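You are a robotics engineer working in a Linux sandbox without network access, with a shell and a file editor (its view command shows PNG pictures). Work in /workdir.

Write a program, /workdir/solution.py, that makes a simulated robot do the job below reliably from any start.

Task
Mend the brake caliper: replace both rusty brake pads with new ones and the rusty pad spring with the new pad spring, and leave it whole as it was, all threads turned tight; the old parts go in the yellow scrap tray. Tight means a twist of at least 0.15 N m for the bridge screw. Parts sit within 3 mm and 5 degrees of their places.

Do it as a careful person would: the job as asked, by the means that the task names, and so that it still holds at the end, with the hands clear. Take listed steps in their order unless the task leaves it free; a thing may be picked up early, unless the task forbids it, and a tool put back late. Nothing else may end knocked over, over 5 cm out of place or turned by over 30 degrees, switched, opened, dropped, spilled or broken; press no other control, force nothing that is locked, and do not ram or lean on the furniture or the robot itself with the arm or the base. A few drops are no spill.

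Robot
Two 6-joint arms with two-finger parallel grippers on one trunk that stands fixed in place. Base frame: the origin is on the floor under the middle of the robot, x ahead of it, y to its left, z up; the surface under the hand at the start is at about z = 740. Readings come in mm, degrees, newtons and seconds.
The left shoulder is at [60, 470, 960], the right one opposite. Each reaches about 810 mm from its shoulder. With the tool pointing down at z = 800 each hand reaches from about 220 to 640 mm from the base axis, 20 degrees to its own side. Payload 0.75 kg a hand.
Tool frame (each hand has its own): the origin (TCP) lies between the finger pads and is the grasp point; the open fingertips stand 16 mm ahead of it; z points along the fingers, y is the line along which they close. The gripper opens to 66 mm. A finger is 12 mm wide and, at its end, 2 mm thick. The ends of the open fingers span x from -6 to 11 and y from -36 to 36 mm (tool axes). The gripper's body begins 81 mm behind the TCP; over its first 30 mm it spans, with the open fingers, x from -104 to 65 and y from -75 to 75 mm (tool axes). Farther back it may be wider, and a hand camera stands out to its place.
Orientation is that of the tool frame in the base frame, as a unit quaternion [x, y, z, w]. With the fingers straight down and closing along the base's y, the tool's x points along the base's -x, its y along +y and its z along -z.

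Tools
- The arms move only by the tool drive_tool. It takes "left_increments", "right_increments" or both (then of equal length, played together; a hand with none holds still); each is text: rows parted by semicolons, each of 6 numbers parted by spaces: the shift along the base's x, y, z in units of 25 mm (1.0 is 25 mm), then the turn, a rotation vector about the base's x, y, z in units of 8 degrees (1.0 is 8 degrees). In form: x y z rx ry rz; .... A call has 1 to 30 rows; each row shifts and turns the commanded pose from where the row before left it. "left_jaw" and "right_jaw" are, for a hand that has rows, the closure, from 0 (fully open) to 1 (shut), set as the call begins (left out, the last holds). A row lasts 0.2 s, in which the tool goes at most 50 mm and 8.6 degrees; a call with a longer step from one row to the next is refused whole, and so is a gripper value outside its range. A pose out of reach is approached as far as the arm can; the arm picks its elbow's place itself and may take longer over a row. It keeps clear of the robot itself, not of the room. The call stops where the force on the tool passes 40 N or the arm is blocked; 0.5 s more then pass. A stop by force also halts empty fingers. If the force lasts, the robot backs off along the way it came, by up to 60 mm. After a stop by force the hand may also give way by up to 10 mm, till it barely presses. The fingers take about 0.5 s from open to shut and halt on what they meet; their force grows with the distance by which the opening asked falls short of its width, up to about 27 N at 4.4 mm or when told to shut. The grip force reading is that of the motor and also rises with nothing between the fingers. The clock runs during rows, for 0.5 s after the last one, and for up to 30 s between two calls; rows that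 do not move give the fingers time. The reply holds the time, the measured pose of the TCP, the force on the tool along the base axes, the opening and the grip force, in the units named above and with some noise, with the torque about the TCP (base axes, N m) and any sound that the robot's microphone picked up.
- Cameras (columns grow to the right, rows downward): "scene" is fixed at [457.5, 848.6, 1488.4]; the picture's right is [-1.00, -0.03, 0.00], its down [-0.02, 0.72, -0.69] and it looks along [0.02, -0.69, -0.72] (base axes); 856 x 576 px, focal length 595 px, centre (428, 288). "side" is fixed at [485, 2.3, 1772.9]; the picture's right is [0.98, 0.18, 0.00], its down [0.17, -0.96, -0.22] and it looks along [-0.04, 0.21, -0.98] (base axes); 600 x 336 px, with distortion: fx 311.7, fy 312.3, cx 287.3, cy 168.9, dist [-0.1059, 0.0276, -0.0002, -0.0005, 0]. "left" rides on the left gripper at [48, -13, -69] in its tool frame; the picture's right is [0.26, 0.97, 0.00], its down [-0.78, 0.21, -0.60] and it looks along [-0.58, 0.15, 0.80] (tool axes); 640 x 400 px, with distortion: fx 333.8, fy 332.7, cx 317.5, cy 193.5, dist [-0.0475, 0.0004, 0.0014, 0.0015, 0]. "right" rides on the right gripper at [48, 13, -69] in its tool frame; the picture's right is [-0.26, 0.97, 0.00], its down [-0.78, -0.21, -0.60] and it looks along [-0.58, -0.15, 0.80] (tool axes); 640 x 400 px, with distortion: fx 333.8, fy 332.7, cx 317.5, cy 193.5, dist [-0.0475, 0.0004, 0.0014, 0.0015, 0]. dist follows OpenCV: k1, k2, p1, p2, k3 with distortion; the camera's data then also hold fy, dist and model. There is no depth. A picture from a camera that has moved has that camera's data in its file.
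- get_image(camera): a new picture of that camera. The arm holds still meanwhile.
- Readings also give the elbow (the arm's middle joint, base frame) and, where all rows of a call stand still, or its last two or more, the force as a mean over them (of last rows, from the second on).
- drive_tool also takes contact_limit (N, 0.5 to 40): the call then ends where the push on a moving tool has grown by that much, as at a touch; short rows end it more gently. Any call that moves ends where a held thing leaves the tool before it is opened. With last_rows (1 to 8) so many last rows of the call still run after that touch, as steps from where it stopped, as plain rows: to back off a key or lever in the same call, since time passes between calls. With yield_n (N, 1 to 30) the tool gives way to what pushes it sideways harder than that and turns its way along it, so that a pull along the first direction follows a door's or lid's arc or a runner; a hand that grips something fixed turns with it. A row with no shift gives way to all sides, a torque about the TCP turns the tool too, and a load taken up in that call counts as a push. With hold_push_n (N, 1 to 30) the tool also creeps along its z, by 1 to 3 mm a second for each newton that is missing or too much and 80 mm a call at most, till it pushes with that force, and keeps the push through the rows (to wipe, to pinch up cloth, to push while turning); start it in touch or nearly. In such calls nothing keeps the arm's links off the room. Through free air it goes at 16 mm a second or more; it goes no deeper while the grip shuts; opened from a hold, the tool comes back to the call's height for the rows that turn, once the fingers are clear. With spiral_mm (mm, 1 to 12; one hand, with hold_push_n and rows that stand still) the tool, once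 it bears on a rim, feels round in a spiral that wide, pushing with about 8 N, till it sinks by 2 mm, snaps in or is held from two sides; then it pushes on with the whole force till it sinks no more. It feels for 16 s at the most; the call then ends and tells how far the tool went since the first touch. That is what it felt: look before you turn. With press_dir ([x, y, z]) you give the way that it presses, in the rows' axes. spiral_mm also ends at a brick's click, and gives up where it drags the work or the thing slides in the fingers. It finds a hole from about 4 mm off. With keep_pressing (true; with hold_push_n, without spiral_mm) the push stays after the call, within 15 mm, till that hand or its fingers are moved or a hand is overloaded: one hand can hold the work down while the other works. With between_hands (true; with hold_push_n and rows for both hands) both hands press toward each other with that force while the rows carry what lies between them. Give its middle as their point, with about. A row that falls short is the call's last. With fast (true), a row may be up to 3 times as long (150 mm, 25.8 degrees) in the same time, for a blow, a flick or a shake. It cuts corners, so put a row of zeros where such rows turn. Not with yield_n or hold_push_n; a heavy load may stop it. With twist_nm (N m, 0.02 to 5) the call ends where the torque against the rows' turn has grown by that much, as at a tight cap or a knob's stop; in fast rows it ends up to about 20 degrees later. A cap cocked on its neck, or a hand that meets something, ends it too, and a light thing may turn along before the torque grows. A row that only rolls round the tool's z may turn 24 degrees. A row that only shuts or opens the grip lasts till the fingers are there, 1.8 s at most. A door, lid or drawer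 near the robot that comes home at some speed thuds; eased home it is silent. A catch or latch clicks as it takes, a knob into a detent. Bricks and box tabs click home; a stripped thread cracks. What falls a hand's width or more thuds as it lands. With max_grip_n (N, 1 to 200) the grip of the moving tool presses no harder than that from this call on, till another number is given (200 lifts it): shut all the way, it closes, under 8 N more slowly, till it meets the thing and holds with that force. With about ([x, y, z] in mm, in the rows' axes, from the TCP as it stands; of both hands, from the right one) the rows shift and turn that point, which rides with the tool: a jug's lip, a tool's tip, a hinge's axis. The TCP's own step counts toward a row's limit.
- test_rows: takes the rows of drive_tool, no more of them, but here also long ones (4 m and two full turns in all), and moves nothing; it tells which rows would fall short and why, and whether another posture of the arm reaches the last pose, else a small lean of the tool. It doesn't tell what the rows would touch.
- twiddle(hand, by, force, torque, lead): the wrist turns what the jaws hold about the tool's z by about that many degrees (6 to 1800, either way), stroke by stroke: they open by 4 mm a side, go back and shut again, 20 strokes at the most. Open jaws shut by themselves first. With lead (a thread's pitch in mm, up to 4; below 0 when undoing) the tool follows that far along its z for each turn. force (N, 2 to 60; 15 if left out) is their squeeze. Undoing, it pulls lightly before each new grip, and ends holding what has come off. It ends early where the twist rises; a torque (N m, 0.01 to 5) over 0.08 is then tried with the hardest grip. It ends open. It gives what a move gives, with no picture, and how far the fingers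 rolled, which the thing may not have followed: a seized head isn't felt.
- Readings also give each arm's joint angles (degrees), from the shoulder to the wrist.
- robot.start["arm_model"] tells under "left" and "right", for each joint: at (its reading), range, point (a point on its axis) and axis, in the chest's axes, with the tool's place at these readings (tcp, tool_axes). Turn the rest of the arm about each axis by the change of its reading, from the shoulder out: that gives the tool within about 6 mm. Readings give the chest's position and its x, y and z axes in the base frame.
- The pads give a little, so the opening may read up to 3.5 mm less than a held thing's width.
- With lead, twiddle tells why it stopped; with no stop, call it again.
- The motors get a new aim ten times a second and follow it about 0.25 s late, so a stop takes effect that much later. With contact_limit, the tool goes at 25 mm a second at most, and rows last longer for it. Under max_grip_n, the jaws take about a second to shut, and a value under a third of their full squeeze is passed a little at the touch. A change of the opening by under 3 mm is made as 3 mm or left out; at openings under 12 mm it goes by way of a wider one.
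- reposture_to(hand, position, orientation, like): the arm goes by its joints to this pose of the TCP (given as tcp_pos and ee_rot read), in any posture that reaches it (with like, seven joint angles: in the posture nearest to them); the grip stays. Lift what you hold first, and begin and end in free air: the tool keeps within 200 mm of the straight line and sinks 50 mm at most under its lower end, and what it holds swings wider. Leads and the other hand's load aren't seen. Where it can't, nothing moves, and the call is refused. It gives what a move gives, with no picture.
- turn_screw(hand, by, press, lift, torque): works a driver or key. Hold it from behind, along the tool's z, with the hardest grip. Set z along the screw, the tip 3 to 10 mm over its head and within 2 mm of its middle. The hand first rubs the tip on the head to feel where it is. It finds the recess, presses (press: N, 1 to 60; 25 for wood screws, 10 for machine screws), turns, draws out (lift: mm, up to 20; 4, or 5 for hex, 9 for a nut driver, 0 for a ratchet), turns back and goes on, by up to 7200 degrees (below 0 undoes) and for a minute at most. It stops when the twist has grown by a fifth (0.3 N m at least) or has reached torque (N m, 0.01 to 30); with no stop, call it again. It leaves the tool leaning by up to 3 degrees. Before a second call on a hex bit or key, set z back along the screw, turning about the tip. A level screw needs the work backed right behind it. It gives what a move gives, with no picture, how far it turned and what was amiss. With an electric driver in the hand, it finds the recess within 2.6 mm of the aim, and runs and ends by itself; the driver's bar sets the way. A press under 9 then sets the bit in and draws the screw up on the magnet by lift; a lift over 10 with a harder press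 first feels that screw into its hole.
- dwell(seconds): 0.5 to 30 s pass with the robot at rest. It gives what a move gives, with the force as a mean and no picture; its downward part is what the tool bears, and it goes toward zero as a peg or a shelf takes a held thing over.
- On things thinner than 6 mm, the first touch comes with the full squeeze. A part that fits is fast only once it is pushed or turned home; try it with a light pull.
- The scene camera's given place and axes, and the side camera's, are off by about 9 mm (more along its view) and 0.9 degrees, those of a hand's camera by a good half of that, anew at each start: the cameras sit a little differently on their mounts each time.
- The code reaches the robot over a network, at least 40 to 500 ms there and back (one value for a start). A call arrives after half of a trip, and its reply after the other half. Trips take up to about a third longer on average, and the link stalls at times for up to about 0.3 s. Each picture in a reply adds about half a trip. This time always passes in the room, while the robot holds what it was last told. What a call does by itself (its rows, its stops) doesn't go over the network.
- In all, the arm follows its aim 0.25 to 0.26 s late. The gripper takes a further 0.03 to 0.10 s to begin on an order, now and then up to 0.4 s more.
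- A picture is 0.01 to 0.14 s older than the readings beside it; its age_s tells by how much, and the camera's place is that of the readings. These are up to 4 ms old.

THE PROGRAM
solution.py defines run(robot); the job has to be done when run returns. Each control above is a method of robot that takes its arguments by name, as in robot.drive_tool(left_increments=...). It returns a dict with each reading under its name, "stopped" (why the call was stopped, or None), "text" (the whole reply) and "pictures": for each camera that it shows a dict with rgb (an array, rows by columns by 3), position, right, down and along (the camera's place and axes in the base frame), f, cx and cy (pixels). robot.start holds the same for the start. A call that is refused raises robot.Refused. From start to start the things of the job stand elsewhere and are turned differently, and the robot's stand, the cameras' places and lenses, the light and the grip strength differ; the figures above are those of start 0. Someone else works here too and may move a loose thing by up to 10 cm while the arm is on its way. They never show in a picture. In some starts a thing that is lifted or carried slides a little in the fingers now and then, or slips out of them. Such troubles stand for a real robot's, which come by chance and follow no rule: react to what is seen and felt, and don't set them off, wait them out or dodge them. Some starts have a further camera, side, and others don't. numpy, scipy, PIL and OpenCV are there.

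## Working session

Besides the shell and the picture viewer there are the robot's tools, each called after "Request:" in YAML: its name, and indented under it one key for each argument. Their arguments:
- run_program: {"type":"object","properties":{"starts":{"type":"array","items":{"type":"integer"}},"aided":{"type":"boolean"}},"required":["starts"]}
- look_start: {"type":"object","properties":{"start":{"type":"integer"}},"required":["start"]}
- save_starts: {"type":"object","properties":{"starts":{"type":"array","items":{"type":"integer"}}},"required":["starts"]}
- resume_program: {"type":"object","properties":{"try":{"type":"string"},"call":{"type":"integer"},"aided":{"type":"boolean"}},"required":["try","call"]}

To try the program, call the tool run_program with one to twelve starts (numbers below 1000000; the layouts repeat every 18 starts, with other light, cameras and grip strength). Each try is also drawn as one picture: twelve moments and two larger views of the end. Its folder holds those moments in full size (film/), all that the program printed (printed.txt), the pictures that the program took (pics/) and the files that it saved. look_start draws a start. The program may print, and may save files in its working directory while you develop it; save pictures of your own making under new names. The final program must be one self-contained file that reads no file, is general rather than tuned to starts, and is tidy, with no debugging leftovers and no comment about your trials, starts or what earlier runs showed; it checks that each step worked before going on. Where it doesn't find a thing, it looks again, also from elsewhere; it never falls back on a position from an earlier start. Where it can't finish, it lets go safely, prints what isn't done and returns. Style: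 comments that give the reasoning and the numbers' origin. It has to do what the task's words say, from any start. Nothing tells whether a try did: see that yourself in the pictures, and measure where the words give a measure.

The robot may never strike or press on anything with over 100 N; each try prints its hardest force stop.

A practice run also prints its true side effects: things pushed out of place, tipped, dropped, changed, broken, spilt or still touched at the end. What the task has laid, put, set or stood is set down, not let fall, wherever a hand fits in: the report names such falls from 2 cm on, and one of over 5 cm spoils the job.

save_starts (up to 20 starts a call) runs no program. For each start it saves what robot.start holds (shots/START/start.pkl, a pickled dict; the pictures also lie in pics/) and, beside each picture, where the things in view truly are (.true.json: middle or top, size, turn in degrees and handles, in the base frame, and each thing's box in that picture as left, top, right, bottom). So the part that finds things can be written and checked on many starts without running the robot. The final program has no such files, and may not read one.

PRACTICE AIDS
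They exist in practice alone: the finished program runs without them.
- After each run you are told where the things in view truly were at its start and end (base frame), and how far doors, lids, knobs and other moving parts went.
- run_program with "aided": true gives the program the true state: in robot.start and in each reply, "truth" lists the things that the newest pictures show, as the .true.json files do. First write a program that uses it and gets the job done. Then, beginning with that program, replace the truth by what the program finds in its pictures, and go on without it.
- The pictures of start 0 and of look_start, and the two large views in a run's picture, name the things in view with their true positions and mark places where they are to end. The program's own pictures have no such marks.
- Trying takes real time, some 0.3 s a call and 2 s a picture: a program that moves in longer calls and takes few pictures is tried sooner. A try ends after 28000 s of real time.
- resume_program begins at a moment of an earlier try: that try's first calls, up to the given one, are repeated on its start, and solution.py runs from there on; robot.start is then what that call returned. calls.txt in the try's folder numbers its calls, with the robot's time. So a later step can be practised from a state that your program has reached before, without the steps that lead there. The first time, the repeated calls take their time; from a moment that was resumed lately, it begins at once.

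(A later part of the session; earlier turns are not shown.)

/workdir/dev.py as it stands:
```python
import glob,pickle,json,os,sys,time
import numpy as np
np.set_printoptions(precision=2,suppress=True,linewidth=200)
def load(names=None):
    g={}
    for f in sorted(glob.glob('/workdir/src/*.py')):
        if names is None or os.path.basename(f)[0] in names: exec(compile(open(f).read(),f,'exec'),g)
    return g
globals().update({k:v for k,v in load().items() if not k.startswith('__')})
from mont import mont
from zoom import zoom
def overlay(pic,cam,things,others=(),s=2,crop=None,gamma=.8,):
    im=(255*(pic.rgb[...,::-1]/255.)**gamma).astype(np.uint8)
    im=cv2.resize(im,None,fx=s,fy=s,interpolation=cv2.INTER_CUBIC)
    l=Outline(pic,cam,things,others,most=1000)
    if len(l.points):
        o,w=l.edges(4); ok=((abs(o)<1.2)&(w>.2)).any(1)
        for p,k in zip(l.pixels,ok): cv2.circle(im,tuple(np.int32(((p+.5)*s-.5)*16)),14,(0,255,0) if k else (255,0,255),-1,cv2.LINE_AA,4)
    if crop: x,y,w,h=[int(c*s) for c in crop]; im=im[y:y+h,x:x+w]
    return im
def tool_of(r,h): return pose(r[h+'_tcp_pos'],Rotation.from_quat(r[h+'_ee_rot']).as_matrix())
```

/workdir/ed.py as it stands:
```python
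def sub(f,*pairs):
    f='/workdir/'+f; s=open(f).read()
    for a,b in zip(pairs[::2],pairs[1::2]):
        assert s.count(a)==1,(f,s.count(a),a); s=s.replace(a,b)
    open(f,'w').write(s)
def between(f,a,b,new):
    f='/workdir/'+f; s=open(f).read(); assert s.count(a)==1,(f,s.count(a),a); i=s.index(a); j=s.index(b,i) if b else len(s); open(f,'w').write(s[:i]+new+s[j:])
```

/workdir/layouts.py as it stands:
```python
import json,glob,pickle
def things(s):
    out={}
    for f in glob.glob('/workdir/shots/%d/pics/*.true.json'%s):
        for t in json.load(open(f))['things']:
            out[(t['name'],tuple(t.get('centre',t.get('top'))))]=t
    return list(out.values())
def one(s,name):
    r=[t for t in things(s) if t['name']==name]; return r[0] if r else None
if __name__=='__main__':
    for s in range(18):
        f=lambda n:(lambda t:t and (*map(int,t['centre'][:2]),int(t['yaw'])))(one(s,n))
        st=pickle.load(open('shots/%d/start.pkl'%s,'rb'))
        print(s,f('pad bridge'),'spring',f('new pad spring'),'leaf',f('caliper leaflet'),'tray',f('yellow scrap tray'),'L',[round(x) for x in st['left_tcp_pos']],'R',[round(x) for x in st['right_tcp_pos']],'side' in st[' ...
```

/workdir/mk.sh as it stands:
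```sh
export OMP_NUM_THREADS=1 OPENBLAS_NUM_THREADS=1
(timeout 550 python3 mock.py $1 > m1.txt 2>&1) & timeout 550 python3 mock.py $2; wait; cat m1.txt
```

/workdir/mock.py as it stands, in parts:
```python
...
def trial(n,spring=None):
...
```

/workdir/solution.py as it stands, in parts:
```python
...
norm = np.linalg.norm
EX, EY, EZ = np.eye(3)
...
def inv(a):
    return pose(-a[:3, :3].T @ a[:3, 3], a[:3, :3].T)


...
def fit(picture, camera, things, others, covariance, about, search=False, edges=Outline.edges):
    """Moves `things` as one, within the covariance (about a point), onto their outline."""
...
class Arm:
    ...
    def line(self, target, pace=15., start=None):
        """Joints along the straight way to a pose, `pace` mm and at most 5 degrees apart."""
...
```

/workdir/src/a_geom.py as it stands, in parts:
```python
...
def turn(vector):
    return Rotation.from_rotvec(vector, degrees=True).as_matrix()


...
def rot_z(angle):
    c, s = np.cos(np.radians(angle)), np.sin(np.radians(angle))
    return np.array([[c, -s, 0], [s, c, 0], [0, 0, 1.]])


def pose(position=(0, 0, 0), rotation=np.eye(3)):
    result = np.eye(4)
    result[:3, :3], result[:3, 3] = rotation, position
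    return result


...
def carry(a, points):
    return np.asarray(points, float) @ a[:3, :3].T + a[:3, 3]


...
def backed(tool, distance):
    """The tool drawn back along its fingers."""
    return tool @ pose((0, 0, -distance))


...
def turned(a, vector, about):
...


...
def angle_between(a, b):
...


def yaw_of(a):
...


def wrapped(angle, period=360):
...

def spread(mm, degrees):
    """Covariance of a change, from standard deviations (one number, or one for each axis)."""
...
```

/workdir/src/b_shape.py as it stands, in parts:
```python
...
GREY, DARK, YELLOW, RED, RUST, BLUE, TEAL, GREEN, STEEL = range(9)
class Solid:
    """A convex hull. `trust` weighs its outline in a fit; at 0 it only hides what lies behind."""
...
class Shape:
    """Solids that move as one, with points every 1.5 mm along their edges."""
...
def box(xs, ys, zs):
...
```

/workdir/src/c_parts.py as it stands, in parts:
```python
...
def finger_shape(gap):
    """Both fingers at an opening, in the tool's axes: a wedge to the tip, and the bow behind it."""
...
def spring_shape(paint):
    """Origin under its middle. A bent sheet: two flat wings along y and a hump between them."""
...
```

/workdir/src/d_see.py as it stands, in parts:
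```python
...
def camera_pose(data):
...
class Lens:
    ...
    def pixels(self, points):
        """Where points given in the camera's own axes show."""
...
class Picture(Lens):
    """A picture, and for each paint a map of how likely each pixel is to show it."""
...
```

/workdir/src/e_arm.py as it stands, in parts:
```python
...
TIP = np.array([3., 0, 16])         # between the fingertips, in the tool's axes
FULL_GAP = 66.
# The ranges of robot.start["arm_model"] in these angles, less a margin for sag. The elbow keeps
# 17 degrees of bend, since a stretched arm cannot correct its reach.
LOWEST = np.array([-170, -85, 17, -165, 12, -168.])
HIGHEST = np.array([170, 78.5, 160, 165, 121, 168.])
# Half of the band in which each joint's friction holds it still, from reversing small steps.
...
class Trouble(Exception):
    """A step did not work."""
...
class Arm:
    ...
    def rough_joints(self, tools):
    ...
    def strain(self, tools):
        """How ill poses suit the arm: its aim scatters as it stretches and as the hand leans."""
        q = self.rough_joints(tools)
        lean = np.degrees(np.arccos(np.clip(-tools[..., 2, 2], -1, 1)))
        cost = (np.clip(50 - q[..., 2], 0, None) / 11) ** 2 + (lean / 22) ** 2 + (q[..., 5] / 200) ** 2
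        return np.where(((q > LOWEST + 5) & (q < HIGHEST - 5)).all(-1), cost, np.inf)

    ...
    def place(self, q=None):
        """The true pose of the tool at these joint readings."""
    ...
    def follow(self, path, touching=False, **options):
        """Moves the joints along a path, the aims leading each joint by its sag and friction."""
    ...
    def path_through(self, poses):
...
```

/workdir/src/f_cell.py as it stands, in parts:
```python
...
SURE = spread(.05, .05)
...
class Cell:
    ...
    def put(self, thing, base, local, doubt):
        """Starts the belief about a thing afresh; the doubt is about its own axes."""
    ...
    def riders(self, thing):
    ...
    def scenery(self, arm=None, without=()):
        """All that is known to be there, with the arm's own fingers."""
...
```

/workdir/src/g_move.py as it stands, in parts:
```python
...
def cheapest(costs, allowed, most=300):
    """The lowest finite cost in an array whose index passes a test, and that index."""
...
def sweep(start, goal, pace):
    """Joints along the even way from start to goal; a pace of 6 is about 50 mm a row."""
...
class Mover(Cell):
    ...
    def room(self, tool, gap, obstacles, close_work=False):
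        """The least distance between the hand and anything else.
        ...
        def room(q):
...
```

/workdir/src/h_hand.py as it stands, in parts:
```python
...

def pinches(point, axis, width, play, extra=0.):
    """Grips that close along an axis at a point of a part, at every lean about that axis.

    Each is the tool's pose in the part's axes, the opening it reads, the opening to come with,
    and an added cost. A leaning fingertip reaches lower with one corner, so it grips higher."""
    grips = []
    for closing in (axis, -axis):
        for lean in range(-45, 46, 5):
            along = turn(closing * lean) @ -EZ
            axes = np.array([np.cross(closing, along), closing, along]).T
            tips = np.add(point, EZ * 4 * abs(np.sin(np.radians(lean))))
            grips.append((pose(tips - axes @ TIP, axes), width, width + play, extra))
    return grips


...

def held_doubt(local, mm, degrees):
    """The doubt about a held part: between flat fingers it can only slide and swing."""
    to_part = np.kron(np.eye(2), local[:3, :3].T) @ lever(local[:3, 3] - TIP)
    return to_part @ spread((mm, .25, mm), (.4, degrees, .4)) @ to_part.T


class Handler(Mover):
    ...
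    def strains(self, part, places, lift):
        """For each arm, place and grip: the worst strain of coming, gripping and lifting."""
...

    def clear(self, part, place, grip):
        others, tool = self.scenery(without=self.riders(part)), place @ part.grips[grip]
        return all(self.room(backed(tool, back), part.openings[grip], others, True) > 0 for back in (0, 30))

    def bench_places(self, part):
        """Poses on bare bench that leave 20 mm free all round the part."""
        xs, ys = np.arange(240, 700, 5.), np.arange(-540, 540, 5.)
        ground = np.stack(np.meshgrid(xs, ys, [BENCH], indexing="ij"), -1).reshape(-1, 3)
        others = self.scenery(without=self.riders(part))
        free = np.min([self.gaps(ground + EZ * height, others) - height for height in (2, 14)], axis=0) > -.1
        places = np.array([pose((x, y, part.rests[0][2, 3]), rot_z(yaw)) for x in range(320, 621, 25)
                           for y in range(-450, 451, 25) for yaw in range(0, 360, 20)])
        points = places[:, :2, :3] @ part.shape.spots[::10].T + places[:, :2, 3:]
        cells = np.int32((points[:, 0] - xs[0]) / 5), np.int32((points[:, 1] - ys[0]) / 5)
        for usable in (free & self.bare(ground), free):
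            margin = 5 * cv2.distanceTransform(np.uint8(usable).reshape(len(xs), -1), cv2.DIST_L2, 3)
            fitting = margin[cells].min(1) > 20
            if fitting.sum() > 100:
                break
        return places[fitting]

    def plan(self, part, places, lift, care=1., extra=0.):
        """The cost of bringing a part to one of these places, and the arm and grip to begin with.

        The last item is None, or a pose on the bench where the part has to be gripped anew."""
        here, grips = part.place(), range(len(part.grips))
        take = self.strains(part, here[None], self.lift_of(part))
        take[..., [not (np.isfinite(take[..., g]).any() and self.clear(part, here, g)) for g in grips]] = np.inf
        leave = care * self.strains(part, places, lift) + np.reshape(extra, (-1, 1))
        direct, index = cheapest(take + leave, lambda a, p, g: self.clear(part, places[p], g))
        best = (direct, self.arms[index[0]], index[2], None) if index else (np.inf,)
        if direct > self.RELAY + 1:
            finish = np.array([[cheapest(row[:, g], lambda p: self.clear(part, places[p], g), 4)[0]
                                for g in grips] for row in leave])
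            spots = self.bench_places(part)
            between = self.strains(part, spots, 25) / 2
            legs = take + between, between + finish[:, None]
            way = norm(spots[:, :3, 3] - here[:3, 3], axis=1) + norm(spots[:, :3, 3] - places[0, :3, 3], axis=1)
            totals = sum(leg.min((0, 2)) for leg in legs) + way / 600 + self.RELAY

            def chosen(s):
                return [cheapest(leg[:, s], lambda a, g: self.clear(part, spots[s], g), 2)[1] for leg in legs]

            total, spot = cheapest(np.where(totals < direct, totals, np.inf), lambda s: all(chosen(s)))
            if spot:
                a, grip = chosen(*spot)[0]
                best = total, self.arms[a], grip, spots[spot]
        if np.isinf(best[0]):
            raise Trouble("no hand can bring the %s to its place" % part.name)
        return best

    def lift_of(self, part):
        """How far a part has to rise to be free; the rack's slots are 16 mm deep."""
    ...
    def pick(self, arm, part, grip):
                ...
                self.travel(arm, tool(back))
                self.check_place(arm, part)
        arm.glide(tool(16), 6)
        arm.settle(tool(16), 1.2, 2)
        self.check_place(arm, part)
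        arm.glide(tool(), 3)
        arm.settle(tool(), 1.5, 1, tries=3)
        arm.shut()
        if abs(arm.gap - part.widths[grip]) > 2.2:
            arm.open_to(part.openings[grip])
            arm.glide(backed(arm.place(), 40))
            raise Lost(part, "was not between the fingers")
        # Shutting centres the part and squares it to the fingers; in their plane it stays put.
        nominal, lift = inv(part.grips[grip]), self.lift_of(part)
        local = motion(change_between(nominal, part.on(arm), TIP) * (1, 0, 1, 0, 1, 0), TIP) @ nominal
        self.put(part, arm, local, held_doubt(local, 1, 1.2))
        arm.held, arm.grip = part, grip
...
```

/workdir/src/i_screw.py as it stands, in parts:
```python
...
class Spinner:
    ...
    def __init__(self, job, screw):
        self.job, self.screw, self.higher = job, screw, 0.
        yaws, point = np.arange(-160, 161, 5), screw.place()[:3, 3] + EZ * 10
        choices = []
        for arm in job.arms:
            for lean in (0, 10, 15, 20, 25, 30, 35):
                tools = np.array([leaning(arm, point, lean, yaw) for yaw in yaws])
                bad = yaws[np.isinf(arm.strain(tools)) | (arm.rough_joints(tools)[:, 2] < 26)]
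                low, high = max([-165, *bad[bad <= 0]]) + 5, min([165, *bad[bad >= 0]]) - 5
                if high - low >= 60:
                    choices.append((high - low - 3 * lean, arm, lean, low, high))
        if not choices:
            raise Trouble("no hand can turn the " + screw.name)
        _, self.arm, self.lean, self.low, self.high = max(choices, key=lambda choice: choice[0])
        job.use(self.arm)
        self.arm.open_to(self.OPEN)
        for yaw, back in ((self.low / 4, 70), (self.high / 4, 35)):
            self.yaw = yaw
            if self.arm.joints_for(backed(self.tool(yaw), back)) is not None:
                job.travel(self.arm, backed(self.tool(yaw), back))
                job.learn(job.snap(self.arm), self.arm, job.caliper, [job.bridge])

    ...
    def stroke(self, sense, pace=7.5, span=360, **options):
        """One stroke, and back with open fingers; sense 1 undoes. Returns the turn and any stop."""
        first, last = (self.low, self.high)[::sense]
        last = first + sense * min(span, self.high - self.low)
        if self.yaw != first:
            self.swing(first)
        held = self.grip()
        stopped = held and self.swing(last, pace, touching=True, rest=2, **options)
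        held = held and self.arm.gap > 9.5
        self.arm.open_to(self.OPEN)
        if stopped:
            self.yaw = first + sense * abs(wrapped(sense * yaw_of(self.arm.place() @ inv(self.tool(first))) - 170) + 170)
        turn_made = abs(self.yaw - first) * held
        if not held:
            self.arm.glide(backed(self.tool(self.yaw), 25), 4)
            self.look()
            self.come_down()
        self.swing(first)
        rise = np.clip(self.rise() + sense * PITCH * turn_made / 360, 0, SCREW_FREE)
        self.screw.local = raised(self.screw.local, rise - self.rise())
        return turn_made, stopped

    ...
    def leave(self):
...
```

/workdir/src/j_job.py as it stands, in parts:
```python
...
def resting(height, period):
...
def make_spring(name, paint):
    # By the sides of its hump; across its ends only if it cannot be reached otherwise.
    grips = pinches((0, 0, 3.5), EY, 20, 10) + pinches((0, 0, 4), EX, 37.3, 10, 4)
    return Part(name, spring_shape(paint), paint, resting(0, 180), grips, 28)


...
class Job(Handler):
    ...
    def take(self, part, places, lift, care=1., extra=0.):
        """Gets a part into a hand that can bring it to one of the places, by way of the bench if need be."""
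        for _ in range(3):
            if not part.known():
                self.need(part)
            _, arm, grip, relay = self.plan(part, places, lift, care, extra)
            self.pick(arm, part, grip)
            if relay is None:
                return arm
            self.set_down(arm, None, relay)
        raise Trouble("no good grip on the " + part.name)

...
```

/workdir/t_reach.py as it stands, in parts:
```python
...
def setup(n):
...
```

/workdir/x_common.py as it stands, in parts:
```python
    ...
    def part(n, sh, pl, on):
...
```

View /workdir/v/hand.png

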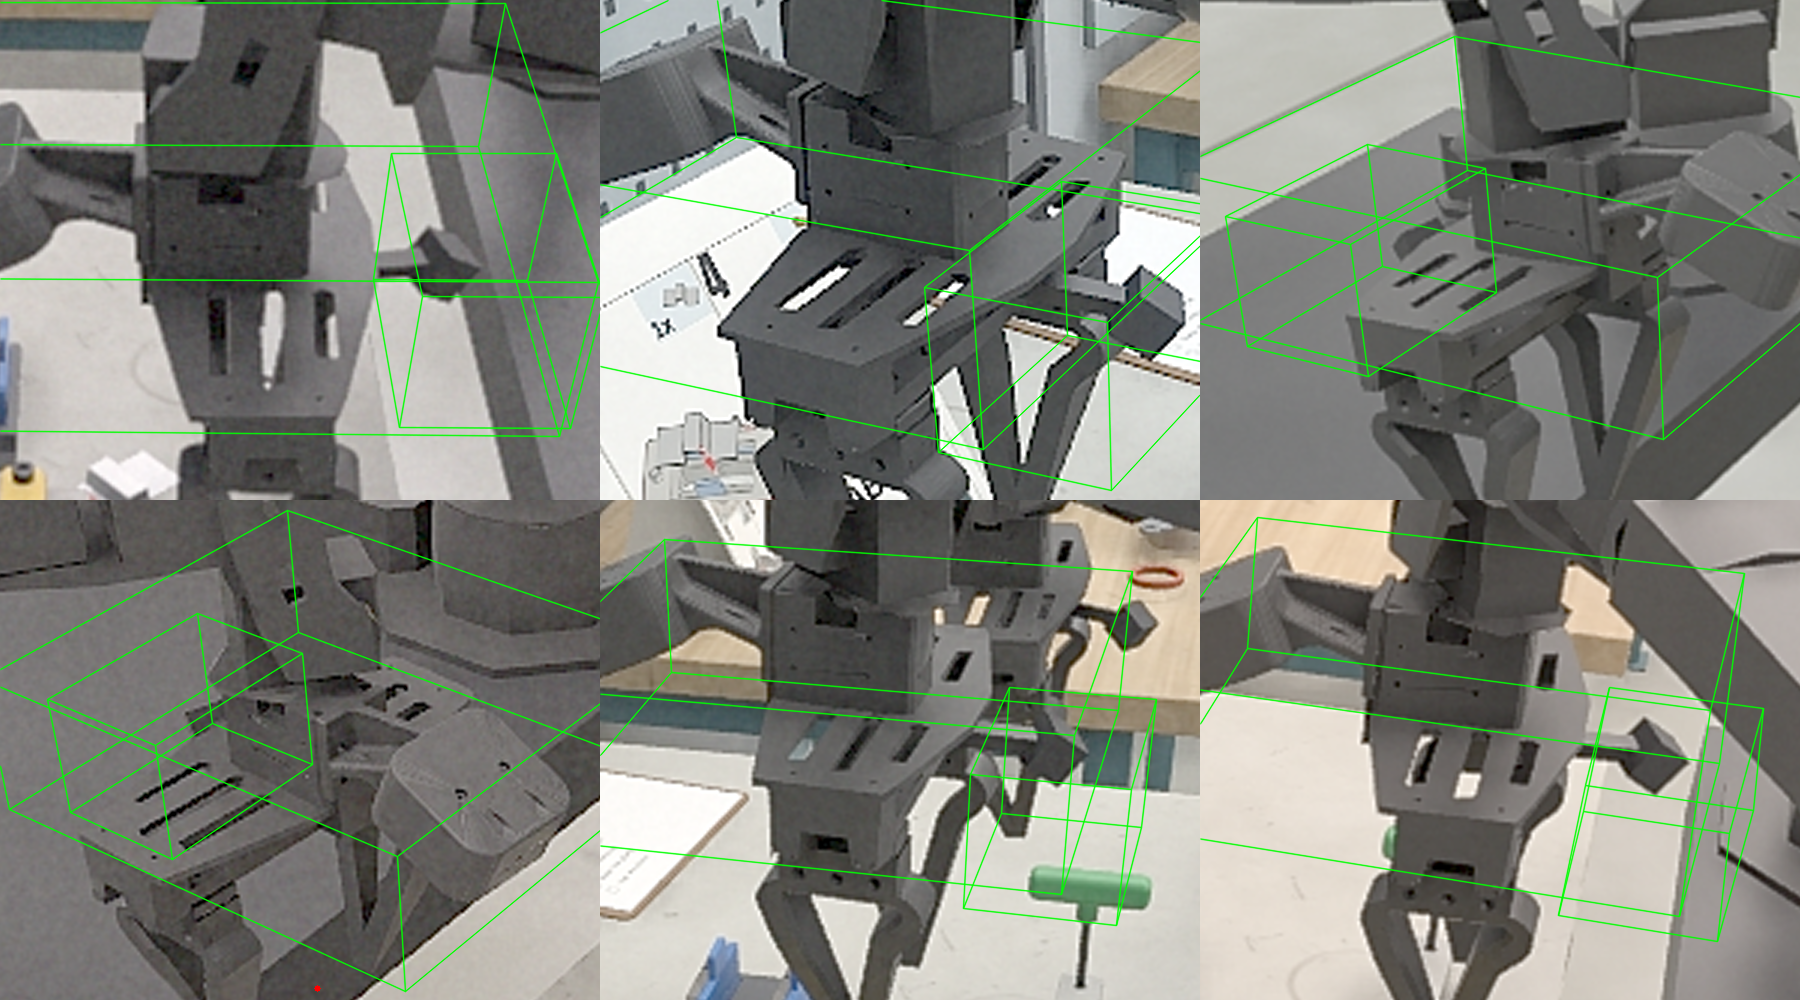

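```bash
cd /workdir && cat > t_hand.py <<'E'
from mock import *
def body(side):
    y=-13 if side=='left' else 13
    return [Solid(np.vstack([box((-21,21),(-75,75),(-78,-103)),box((-24,32),(-25,25),(-78,-103))]),DARK),
            Solid(box((-30,30),(-32,32),(-100,-200)),DARK),
            Solid(np.vstack([box([-103],(-22,22),[-94]),box([-113],(-22,22),[-117]),box([-72],(-22,22),[-137]),box([-25],(-22,22),(-105,-140))]),DARK),
            Solid(box((41,66),(y-12,y+12),(-62,-87)),DARK)]
ims=[]
for n,side in ((0,'left'),(3,'left'),(6,'right'),(7,'right'),(8,'left'),(16,'left')):
    st=pickle.load(open('shots/%d/start.pkl'%n,'rb'));d=st['pictures']['scene'];L=Lens(d);cam=camera_pose(d);T=tool_of(st,side)
    p=Picture(d);B=body(side);sh=Shape([*B[:1],*B[2:],*(Solid(s.points,DARK) for s in finger_shape(66).solids)])
    r=fit(p,cam,[(sh,T)],[],spread(15,4),carry(T,[0,0,-90]),search=True);T=r.step@T;print(r.count,r.share)
    px=lambda p:L.pixels(carry(inv(cam),carry(T,p)))
    c=px([0,0,-80]);s=2.2;im=(255*(np.array(d['rgb'])[...,::-1]/255.)**.55).astype(np.uint8)
    M=np.array([[s,0,250-s*c[0]],[0,s,200-s*c[1]]]);im=cv2.warpAffine(im,M,(500,450),flags=cv2.INTER_CUBIC)
    for sol in B+finger_shape(66).solids:
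        for a,b,_,_ in sol.edges:
            q=[tuple(np.int32(M@np.r_[px(sol.points[k]),1])) for k in (a,b)];cv2.line(im,q[0],q[1],(0,255,0) if sol in B else (0,200,255),1,cv2.LINE_AA)
    ims.append(im)
cv2.imwrite('v/hand.png',np.vstack([np.hstack(ims[:3]),np.hstack(ims[3:])]))
E
python3 t_hand.py
```

```text
67 0.3130841121495327
103 0.3377049180327869
53 0.3063583815028902
39 0.19796954314720813
73 0.35609756097560974
40 0.25806451612903225
```

View /workdir/v/hand.png

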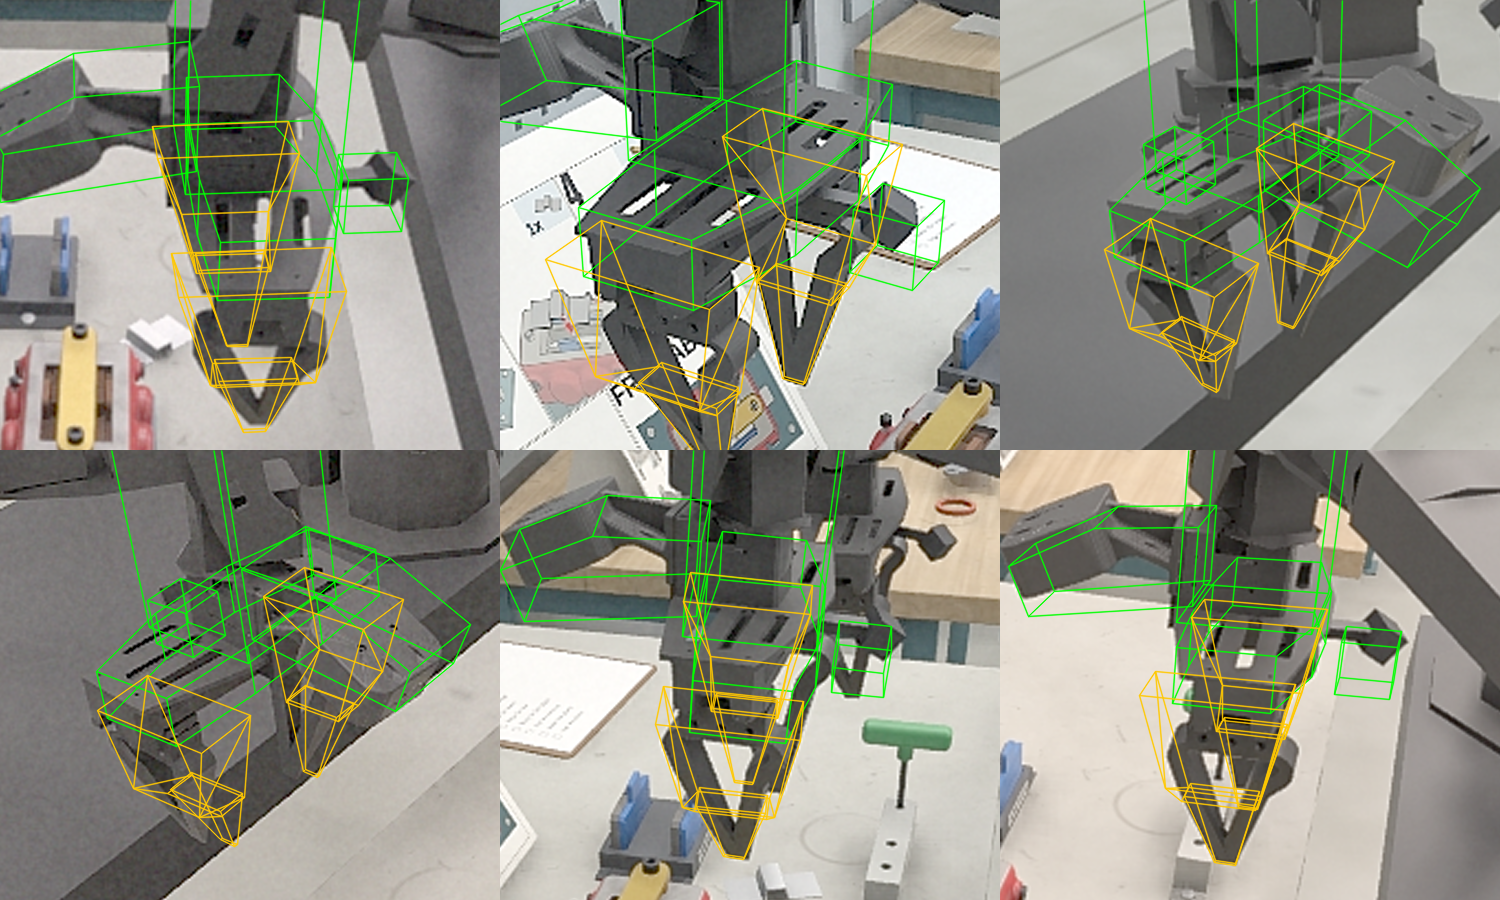

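```bash
cd /workdir && python3 - <<'E'
from ed import *
between('src/c_parts.py','@lru_cache(maxsize=70)\ndef hand_shape','def stand_shape','''@lru_cache(maxsize=70)
def hand_shape(gap):
    """What may touch things: the fingers, their rail, the motor and a camera on either side."""
    y = gap / 2
    bow = np.vstack([box((-17.5, 17), (y + 4, y + 21), [-23]), box((-23, 23), (y + 6, y + 38), [-40]),
                     box((-19, 19), (y + 6, y + 42), [-80])])
    rail = np.vstack([box((-21, 21), (-75, 75), (-79, -103)), box((-24, 33), (-25, 25), (-79, -103))])
    housing = np.vstack([box([x], (-22, 22), [z]) for x, z in ((-103, -94), (-113, -117), (-72, -140),
                                                               (-25, -105), (-25, -140))])
    bodies = [bow, bow * (1, -1, 1), rail, box((-30, 30), (-32, 32), (-100, -190)), housing,
              box((36, 66), (-25, 25), (-65, -95))]
    return Shape([*finger_shape(gap).solids[::2], *(Solid(points, DARK) for points in bodies)])


''')
E
python3 t_reach.py | head -18
```

```text
1 [np.float64(305.83410535779035), np.float64(299.9239070164298), np.float64(199.72596225829028)] [  60. -470.  960.]
[  -1.9    1.   -11.   -10.    10.     0.2   33.9   74.5   32.1   -4.1   64.2 -156.6]
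[  -1.9    1.   -11.   -20.    10.     0.2   34.5   75.6   29.8   -5.9   66.2 -145.5]
[  -4.2    1.     0.   -20.    15.     0.3   35.2   74.4   33.1   -9.4   60.2 -143. ]
[ -4.1   0.  -11.  -20.   30.   -0.5  23.4  77.7  30.   31.2  64.1 -80.5]
[ -4.1   0.    0.  -20.   30.   -0.5  23.4  77.7  30.   31.2  64.1 -80.5]
[ -4.1   0.   11.  -20.   30.   -0.5  23.4  77.7  30.   31.2  64.1 -80.5]
[  -5.8    1.     0.   -10.    15.     0.3   34.3   72.9   36.1   -6.7   57.2 -154.7]
[ -5.9   1.   11.   30.   15.   -0.3  30.4  78.5  24.5   6.1  63.2 -23.7]
17 [np.float64(305.8292987926435), np.float64(300.01109979465764), np.float64(199.82164547415778)] [  60. -470.  960.]
[  2.8   1.   11.    0.   45.   -0.7  19.5  71.5  49.9  37.2  18.2 -46.9]
[  2.6   1.   11.    0.   40.    0.6  19.8  72.4  46.1  24.1  24.4 146.1]
[  2.8   1.   11.  -10.   45.   -0.7  22.2  70.6  51.8   8.8  12.8 -10.6]
[  2.8   1.    0.    0.   45.   -0.7  19.8  73.8  45.   32.4  20.2 -41.7]
[  2.9   1.   11.    0.   40.   -0.6  19.9  73.   44.1  22.7  25.7 -32.3]
[  2.2   1.   11.   10.   45.    0.7  16.8  73.3  47.   48.4  26.6 114. ]
[  2.8   1.    0.  -10.   45.   -0.7  22.5  72.9  46.9   6.7  15.3  -8.3]
[  2.8   1.  -11.    0.   45.   -0.7  20.1  76.4  39.4  28.2  22.6 -37. ]
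```

```bash
cd /workdir && cat > t_reach2.py <<'E'
from t_reach import *
j=setup(1);a=j.arms[1];print(j.robot.start['arm_model']['right']['range'],j.robot.start['arm_model']['right']['at'],a.joints)
for p,l in zip(j.new_pads,PAD_SEATS): j.put(p,j.caliper,l,SURE)
s=j.new_spring;others=j.scenery(without=[s])+[(Shape([Solid(box((-26,26),(-42,42),(60,96)),GREY)]),j.caliper.place())];out=[]
for axis,z,w in ((EY,3.5,20),(EX,4,37.3)):
  for off in (-11,0,11) if axis is EY else (0,):
    for dy in range(-45,46,15):
      for roll in (-24,-16,-8,0,8,16,24):
       for g in pinches((off,0,z+(w/2+4)*abs(np.sin(np.radians(roll)))*.6),rot_z(dy)@axis,20,12):
        ax=np.cross(rot_z(dy)@axis,EZ);G_=turned(g[0],ax*roll,carry(g[0],TIP))
        T=s.place()@G_;q=a.rough_joints(T)
        if q[2]>24 and abs(q[5])<168 and q[1]<78.5 and q[4]>12:
            r=j.room(T,w+10,others,True)
            if r>-3: out.append((r,axis is EY,off,dy,roll,angle_between(T[:3,2],-EZ),T[2,0],*q))
out.sort(key=lambda x:-min(x[0],1.5)*10+abs(x[3])/3+abs(x[4])/2-x[9]/4)
for o in out[:20]: print(np.array(o).round(1))
E
python3 t_reach2.py
```

```text
[[-175.0, 175.0], [-104.0, 70.0], [0.0, 0.0], [2.0, 178.0], [-175.0, 175.0], [-105.0, 126.0], [-175.0, 175.0]] [36.84, 8.15, 0.0, 83.86, 0.03, 88.95, 36.62] [36.87 19.36 72.67 -0.05 88.86 36.65]
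[  0.9   1.   11.   30.   16.   29.4  -0.4  24.1  76.6  31.6  29.3  58.9 -36.8]
[  0.3   1.   11.   30.   16.   29.4   0.4  23.9  75.3  35.   29.9  57.3 141.9]
[  0.5   1.    0.   45.   16.   33.6  -0.5  22.2  77.6  31.1  35.6  63.6 -54.6]
[-1.1  0.   0.   0.  24.  49.8  0.6 17.7 76.3 42.2 57.9 59.1 45.1]
[ -0.2   1.   11.   30.   24.   41.6   0.5  20.8  73.1  44.7  48.6  50.9 128.4]
[   0.1    1.   -11.   -30.    24.    24.5   -0.1   24.9   75.1   33.3   25.4   64.7 -157.8]
[ -0.3   1.   11.   30.   24.   41.6  -0.5  20.9  73.9  42.4  47.7  51.9 -50. ]
[ -0.3   1.    0.   30.   16.   25.4  -0.3  24.8  77.9  27.8  25.3  65.  -33.3]
[ -0.2   1.   11.   30.   24.   37.7   0.5  21.2  76.   36.7  41.4  57.6 135.9]
[ -0.1   1.    0.   30.   24.   34.1   0.4  21.7  76.6  33.8  36.7  62.8 139.9]
[ -0.2   1.   11.   30.   24.   37.7  -0.5  21.4  77.2  33.6  40.6  58.9 -42.6]
[ -0.1   1.    0.   30.   24.   34.1  -0.4  21.9  78.1  30.3  36.1  64.3 -38.6]
[   0.     1.   -11.   -45.    24.    25.9   -0.2   24.7   73.2   37.6   27.1   60.9 -146.1]
[-1.   0.   0.  15.  24.  37.7  0.5 20.7 76.6 35.  41.1 61.7 49.1]
[   0.     1.     0.   -45.    24.    25.9   -0.2   24.7   76.7   30.5   26.3   64.1 -144.3]
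[ -0.5   1.   11.   45.   16.   38.1  -0.6  21.2  78.   32.3  40.9  60.2 -58.7]
[  -0.     1.   -11.   -45.    24.    28.1   -0.2   23.5   78.    28.4   29.3   69.4 -146.2]
[ -0.2   1.    0.   45.   24.   45.6  -0.6  18.8  77.9  36.1  50.8  62.3 -62.7]
[ -1.4   1.   11.   30.    8.   21.5  -0.3  27.2  76.9  28.9  17.6  60.1 -30.4]
[  -1.3    1.   -11.   -30.    16.    16.    -0.    28.2   74.3   33.2   14.4   63.7 -149.2]
```

```bash
cd /workdir && python3 - <<'E'
from ed import *
sub('src/e_arm.py','HIGHEST = np.array([170, 78.5, 160, 165, 121, 168.])','HIGHEST = np.array([170, 80.3, 160, 165, 121, 168.])',
'''        cost = (np.clip(50 - q[..., 2], 0, None) / 11) ** 2 + (lean / 22) ** 2 + (q[..., 5] / 200) ** 2
        return np.where(((q > LOWEST + 5) & (q < HIGHEST - 5)).all(-1), cost, np.inf)''',
'''        spare = np.minimum(q - LOWEST, HIGHEST - q).min(-1)
        cost = (np.clip(50 - q[..., 2], 0, None) / 11) ** 2 + (lean / 22) ** 2 + (q[..., 5] / 200) ** 2
        return np.where(spare > 3, cost + np.clip(7 - spare, 0, None) ** 2 / 4, np.inf)''')
sub('src/i_screw.py','''        self.yaw = yaw
        return self.arm.follow(self.arm.path_through([self.tool(each, press) for each in yaws]), **options)''',
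'''        path = self.arm.path_through([self.tool(each, press) for each in yaws])
        stopped = self.arm.follow(path, **options)
        self.yaw = yaws[norm(path - self.arm.joints, axis=1).argmin()] if stopped else yaw
        return stopped''',
'''        if stopped:
            self.yaw = first + sense * abs(wrapped(sense * yaw_of(self.arm.place() @ inv(self.tool(first))) - 170) + 170)
''','')
between('src/h_hand.py','def pinches','def held_doubt','''def pinches(point, axis, width, play, extra=0., slant=0):
    """Grips that close along an axis at a point of a part, at every lean about that axis.

    Each is the tool's pose in the part's axes, the opening it reads, the opening to come with,
    and an added cost. A fingertip that leans, or slants to the other one's side, reaches lower
    with one corner, so it grips higher."""
    grips = []
    for closing in (axis, -axis):
        for lean in range(-45, 46, 5):
            along = turn(closing * lean) @ -EZ
            axes = turn(np.cross(axis, EZ) * slant) @ np.array([np.cross(closing, along), closing, along]).T
            tips = np.add(point, EZ * (4 * abs(axes[2, 0]) + .4 * (width + play) * abs(axes[2, 1])))
            grips.append((pose(tips - axes @ TIP, axes), width, width + play, extra))
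    return grips


class Part(Thing):
    """A thing to be carried. `draw` is how far it has to rise to be out of the caliper.

    `makeshifts` are crooked grips, good enough to fetch it out of a corner."""

    def __init__(self, name, shape, paint, rests, grips, draw, makeshifts=()):
        super().__init__(name, shape, paint, rests)
        self.proper, self.makeshifts, self.draw = grips, makeshifts, draw
        self.offer(grips)

    def offer(self, grips):
        self.grips, self.widths, self.openings, self.extras = (np.array(x) for x in zip(*grips))


''')
between('src/h_hand.py','    def clear(self','    def bench_places','''    def clear(self, part, place, grip):
        """Whether there is room for the hand; a makeshift grip does with 3 mm less margin."""
        others, tool = self.scenery(without=self.riders(part)), place @ part.grips[grip]
        return all(self.room(backed(tool, back), part.openings[grip], others, True)
                   > -3 * (grip >= len(part.proper)) for back in (0, 30))

    def add_makeshifts(self, part):
        """Offers, beside the proper grips, the few least crooked ones that work where the part lies."""
        part.offer([*part.proper, *part.makeshifts])
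        here, count = part.place(), len(part.proper)
        costs = self.strains(part, here[None], self.lift_of(part)).min(0)[0, count:]
        usable = (k for k in np.argsort(costs) if np.isfinite(costs[k]) and self.clear(part, here, count + k))
        part.offer([*part.proper, *(part.makeshifts[k] for _, k in zip(range(6), usable))])

''')
sub('src/h_hand.py','''        if np.isinf(best[0]):
            raise Trouble("no hand can bring the %s to its place" % part.name)
        return best''','        return best',
'if index else (np.inf,)','if index else (np.inf, None, None, None)',
'''        leave = care * self.strains(part, places, lift) + np.reshape(extra, (-1, 1))
''','''        leave = care * self.strains(part, places, lift) + np.reshape(extra, (-1, 1))
        leave[..., len(part.proper):] = np.inf
''',
'''        if abs(arm.gap - part.widths[grip]) > 2.2:''','''        if not part.widths[grip] - 2.2 < arm.gap < .4 * part.widths[grip] + .6 * part.openings[grip]:''')
sub('src/j_job.py','''    return Part(name, spring_shape(paint), paint, resting(0, 180), grips, 28)''',
'''    makeshifts = [grip for skew in (-30, -15, 0, 15, 30) for slant in (-16, -8, 0, 8, 16) for x in (-10, 0, 10)
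                  for grip in pinches((x, 0, 3.5), rot_z(skew) @ EY, 20, 12 + abs(skew) / 5,
                                      1 + abs(skew) / 10 + abs(slant) / 5, slant)]
    return Part(name, spring_shape(paint), paint, resting(0, 180), grips, 28, makeshifts)''',
'''            _, arm, grip, relay = self.plan(part, places, lift, care, extra)
''','''            part.offer(part.proper)
            cost, arm, grip, relay = self.plan(part, places, lift, care, extra)
            if np.isinf(cost):
                self.add_makeshifts(part)
                cost, arm, grip, relay = self.plan(part, places, lift, care, extra)
            if np.isinf(cost):
                raise Trouble("no hand can bring the %s to its place" % part.name)
''')
E
sh mk.sh "0 1 2 5 3 6 7 8 10" "4 9 15 17 11 12 13 14 16"
```

```text
4 [475.  50.] | L0:320 R20:100 L14/40 >(345,150)/104 | L14/42 >tray/95 | L14/45 >tray/98 | L24/41 >tray/101 | R5/48 >(370,0)/49 L14/60 >seat/44 | R0/63 >(345,-25)/55 L24/72 >seat/40 | R0/59 >(320,-50)/69 L14/53 >seat/41 | L19/106 >seat/47 | 24s 278calls 2817rows
9 [ 525. -100.] | R25:100 R0:320 R19/43 >(345,-150)/64 | R15/42 >(370,25)/59 L0/51 >tray/64 | R15/42 >(395,25)/54 L5/49 >tray/52 | R29/40 >(395,25)/54 L5/49 >tray/49 | R15/51 >seat/41 | R30/56 >seat/39 | R14/94 >seat/41 | R19/106 >seat/41 | 22s 270calls 2594rows
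15 [525. 100.] | L0:320 L25:100 L19/42 >(395,150)/100 | L14/42 >tray/85 | L15/44 >tray/74 | L30/40 >tray/58 | R30/36 >(420,0)/57 L15/51 >seat/41 | R10/43 >(395,-25)/50 L30/58 >seat/38 | R0/87 >(370,-25)/51 L14/55 >seat/41 | L19/96 >seat/41 | 29s 280calls 2788rows
noview new spring 253.67488798311553 0
17 [475.  50.] | L0:320 R20:100 L14/40 >(345,150)/104 | L14/42 >tray/95 | L14/45 >tray/98 | L25/41 >tray/101 | R5/48 >(370,-25)/58 L15/52 >seat/44 | R0/63 >(370,-75)/64 L25/52 >seat/40 | R44/46 >seat/28 | L19/106 >seat/47 | 24s 263calls 2791rows
11 [475. -50.] | L20:100 R0:320 R14/42 >(370,-175)/81 | R19/48 >(320,100)/45 L0/82 >tray/67 | L35/40 >tray/54 | R30/47 >(345,125)/54 L0/81 >tray/58 | R14/67 >seat/44 | R25/66 >seat/42 | R15/51 >seat/41 | R19/96 >seat/47 | 19s 258calls 2563rows
12 [475. -50.] | L20:100 R0:320 R14/42 >(420,-350)/95 | R14/42 >(320,50)/57 L0/69 >tray/67 | L35/40 >tray/54 | R25/41 >(370,50)/60 L0/56 >tray/58 | R15/67 >seat/44 | R25/66 >seat/42 | R14/101 >seat/41 | R15/96 >seat/42 | 18s 259calls 2635rows
13 [475. -50.] | L20:100 R0:320 R14/42 >(370,-175)/87 | R14/42 >(320,50)/57 L0/69 >tray/67 | L34/40 >tray/54 | R25/41 >(345,75)/58 L0/69 >tray/58 | R14/67 >seat/44 | R25/66 >seat/42 | R14/74 >seat/41 | R20/89 >seat/47 | 18s 257calls 2547rows
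14 [ 525. -100.] | R25:100 R0:320 R19/43 >(445,-275)/80 | R15/42 >(370,25)/59 L0/51 >tray/64 | R15/42 >(395,25)/54 L5/49 >tray/52 | R29/40 >(395,25)/54 L5/49 >tray/49 | R15/51 >seat/41 | R30/56 >seat/40 | R14/94 >seat/41 | R20/82 >seat/43 | 21s 271calls 2586rows
16 [475. -50.] | L20:100 R0:320 R14/42 >(370,-175)/81 | R14/42 >(320,50)/57 L0/69 >tray/67 | L34/40 >tray/54 | R25/41 >(370,50)/60 L0/56 >tray/58 | R15/67 >seat/44 | R25/66 >seat/42 | R14/64 >seat/41 | R19/95 >seat/47 | 19s 256calls 2558rows
0 [475. 150.] | L0:320 L0:320 L0/53 >(345,150)/88 | L0/54 >tray/81 | L0/57 >tray/99 | L5/46 >tray/87 | R20/40 >(320,50)/49 L0/67 >seat/56 | R5/44 >(320,25)/49 L5/62 >seat/45 | L15/44 >seat/69 | L0/88 >seat/53 | 20s 249calls 2392rows
1 [ 475. -150.] | R0:320 R0:320 R0/53 >(345,-150)/88 | R0/54 >(345,0)/48 L0/48 >tray/49 | R0/57 >(320,0)/51 L0/53 >tray/54 | R5/46 >(345,0)/53 L10/58 >tray/52 | R0/85 >seat/56 | R5/68 >seat/45 | Rx16/32 >(420,-350)/89 R0/101 >seat/53 | R0/88 >seat/53 | 29s 292calls 2747rows
2 [475.  50.] | L0:320 R20:100 L14/40 >(345,150)/104 | L14/42 >tray/95 | L14/45 >tray/98 | L25/41 >tray/101 | R5/48 >(370,-25)/58 L15/52 >seat/44 | R0/63 >(370,-75)/64 L25/52 >seat/40 | R45/49 >seat/28 | L19/106 >seat/47 | 26s 262calls 2763rows
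5 [475. -50.] | L20:100 R0:320 R14/42 >(345,-150)/90 | R14/42 >(320,50)/57 L0/69 >tray/67 | L35/40 >tray/54 | R25/41 >(370,50)/60 L0/56 >tray/58 | R15/67 >seat/44 | R25/66 >seat/42 | R14/100 >seat/41 | R20/91 >seat/47 | 21s 257calls 2538rows
3 [475.  50.] | L0:320 R20:100 L14/40 >(345,150)/104 | L14/42 >tray/95 | L14/45 >tray/98 | L25/41 >tray/101 | R0/63 >(370,-100)/73 L25/41 >seat/56 | R5/48 >(395,-100)/64 L30/45 >seat/46 | L15/44 >seat/41 | L19/106 >seat/47 | 23s 256calls 2650rows
6 [475.  50.] | L0:320 R20:100 L14/40 >(345,150)/104 | L14/42 >tray/95 | L14/45 >tray/98 | L25/41 >tray/101 | R5/48 >(370,-25)/58 L15/52 >seat/44 | R0/63 >(370,-75)/64 L25/52 >seat/40 | R5/84 >(320,-75)/69 L19/50 >seat/47 | L19/106 >seat/47 | 22s 278calls 2805rows
7 [475.  50.] | L0:320 R20:100 L14/40 FAIL take off the bridge: the left arm has no free way 5s 56calls 893rows
8 [475.  50.] | L0:320 R20:100 L14/40 >(345,150)/104 | L14/42 >tray/95 | L14/45 >tray/98 | L24/41 >tray/101 | R5/48 >(370,-25)/58 L14/52 >seat/44 | R0/63 >(370,-75)/64 L25/52 >seat/40 | R0/78 >(320,-75)/76 L19/50 >seat/47 | L19/106 >seat/47 | 24s 278calls 2806rows
10 [475.  50.] | L0:320 R20:100 L14/40 >(345,150)/104 | L14/42 >tray/95 | L14/45 >tray/98 | L25/41 >tray/101 | R5/48 >(345,0)/55 L15/66 >seat/44 | R0/63 >(320,0)/53 L25/78 >seat/40 | R0/75 >(320,-75)/76 L19/50 >seat/47 | L19/106 >seat/47 | 24s 279calls 2810rows
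```

```bash
cd /workdir && cat > t_dbg.py <<'E'
from mock import *
o=Handler.plan
def plan(self,part,places,lift,care=1.,extra=0.):
    r=o(self,part,places,lift,care,extra)
    if part is self.new_spring:
        here=part.place();take=self.strains(part,here[None],30);ok=[(round(take[a,0,g],1),a,g,self.clear(part,here,g)) for a in (0,1) for g in range(len(part.grips)) if np.isfinite(take[a,0,g])];print(r[0],sorted(ok)[:6])
        spots=self.bench_places(part);b=self.strains(part,spots,25);leave=2*self.strains(part,places,lift)
        for c,a,g,cl in sorted(ok)[:4]:
            tot=b[a,:,g]/2+(b[0]/2+leave[0].min(0)).min(1);k=np.argsort(tot)[:4]
            print(g,[(round(tot[i],1),spots[i][:2,3].tolist(),round(yaw_of(spots[i])),self.clear(part,spots[i],g)) for i in k])
    return r
Handler.plan=plan
og=Mover.go
def go(self,arm,goal):
    try: og(self,arm,goal)
    except Trouble:
        print('go',arm.place()[:3,3],arm.joints,arm.place(goal)[:3,3],goal);raise
Mover.go=go
trial(17);trial(7)
E
python3 t_dbg.py 2>&1 | sed 's/np.float64//g; s/np.True_/T/g; s/np.False_/F/g'
```

```text
noview new spring 253.67488798311553 0
20.631099594154033 [((4.8), 1, 19, True), ((5.3), 1, 17, False), ((5.9), 1, 18, False), ((5.9), 1, 20, True)]
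19 [((4.5), [320.0, 25.0], -60, False), ((4.6), [320.0, 0.0], -60, False), ((4.6), [320.0, 25.0], -40, False), ((4.6), [320.0, 25.0], -80, True)]
17 [((4.0), [320.0, -50.0], -60, True), ((4.0), [320.0, -75.0], -80, False), ((4.0), [320.0, -50.0], 140, False), ((4.0), [320.0, -25.0], -60, True)]
18 [((4.4), [320.0, -75.0], -80, False), ((4.4), [320.0, -50.0], -60, True), ((4.4), [320.0, -50.0], -80, False), ((4.4), [320.0, -25.0], -60, True)]
20 [((4.1), [320.0, 25.0], -60, False), ((4.1), [320.0, 25.0], -80, True), ((4.1), [320.0, 0.0], -60, False), ((4.1), [320.0, 0.0], -80, True)]
17 [475.  50.] | L0:320 R20:100 L14/40 >(345,150)/104 | L14/42 >tray/95 | L14/45 >tray/98 | L25/41 >tray/101 | R5/48 >(370,-25)/58 L15/52 >seat/44 | R0/63 >(370,-75)/64 L25/52 >seat/40 | R44/46 >seat/28 | L19/106 >seat/47 | 26s 263calls 2791rows
go [474.99  51.25 892.75] [-41.49  57.09  40.65 -11.73  72.55  51.08] [320.43 151.18 791.75] [-44.18  36.89 100.22 -22.16  38.76  82.69]
7 [475.  50.] | L0:320 R20:100 L14/40 FAIL take off the bridge: the left arm has no free way 5s 56calls 893rows
```

```bash
cd /workdir && python3 - <<'E'
from ed import *
between('src/h_hand.py','''            def chosen(s):''','''        return best''','''            # These totals leave out whether the hand has room, so they only bound the cost from below.
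            for s in np.argsort(totals)[:80]:
                if totals[s] >= best[0] - .3:
                    break
                (first, index), (second, _) = (
                    cheapest(leg[:, s], lambda a, g: self.clear(part, spots[s], g), 12) for leg in legs)
                total = first + second + way[s] / 600 + self.RELAY
                if total < best[0]:
                    best = total, self.arms[index[0]], index[1], spots[s]
''')
between('src/g_move.py','''        start, pace = arm.joints''','''    def travel''','''        start, pace = arm.joints, 4 if load else 6
        needed, best = min(20, room(start) - 3, room(goal) - 3), (-np.inf,)
        for lift in (0, 4, 8, 13, 20, 30):
            # Raising the upper arm lifts the hand, and the wrist makes up for its tilt.
            high = [np.clip(q + (0, -lift, 0, 0, lift, 0), LOWEST, HIGHEST) for q in (start, goal)]
            path = sweep(start, high[0], 3) + sweep(*high, pace) + sweep(high[1], goal, 3)
            best = max(best, (min(room(q) for q in path), -lift, path if lift else path[1:-1]))
            if best[0] >= needed:
                break
        if best[0] < min(needed, 6):
            raise Trouble("the %s arm has no free way" % arm.side)
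        stopped = arm.follow(best[2])
        if stopped:
            raise Trouble("the %s arm was stopped on its way: %s" % (arm.side, stopped))

''')
E
sh mk.sh "2 7" "17 1"
```

```text
noview new spring 253.67488798311553 0
17 [475.  50.] | L0:320 R20:100 L14/40 >(345,150)/104 | L14/42 >tray/95 | L14/45 >tray/98 | L25/41 >tray/101 | R5/48 >(370,-25)/58 L15/52 >seat/44 | R0/63 >(370,-75)/64 L25/52 >seat/40 | R44/46 >(320,25)/88 L10/47 >seat/36 | L19/106 >seat/47 | 29s 284calls 2962rows
1 [ 475. -150.] | R0:320 R0:320 R0/53 >(345,-150)/88 | R0/54 >(345,0)/48 L0/48 >tray/49 | R0/57 >(320,0)/51 L0/53 >tray/54 | R5/46 >(345,0)/53 L10/58 >tray/52 | R0/85 >seat/56 | R5/68 >seat/45 | Rx16/32 >(420,-350)/89 R0/101 >seat/53 | R0/88 >seat/53 | 32s 292calls 2747rows
2 [475.  50.] | L0:320 R20:100 L14/40 >(345,150)/104 | L14/42 >tray/95 | L14/45 >tray/98 | L25/41 >tray/101 | R5/48 >(370,-25)/58 L15/52 >seat/44 | R0/63 >(370,-75)/64 L25/52 >seat/40 | R34/40 >(320,25)/83 L10/47 >seat/36 | L19/106 >seat/47 | 28s 283calls 2992rows
7 [475.  50.] | L0:320 R20:100 L14/40 >(320,150)/101 | L14/42 >tray/95 | L14/45 >tray/98 | L24/41 >tray/101 | R5/48 >(345,-50)/70 L15/49 >seat/44 | R0/63 >(370,-75)/64 L25/52 >seat/40 | L14/85 >seat/41 | L19/102 >seat/47 | 23s 257calls 2593rows
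```

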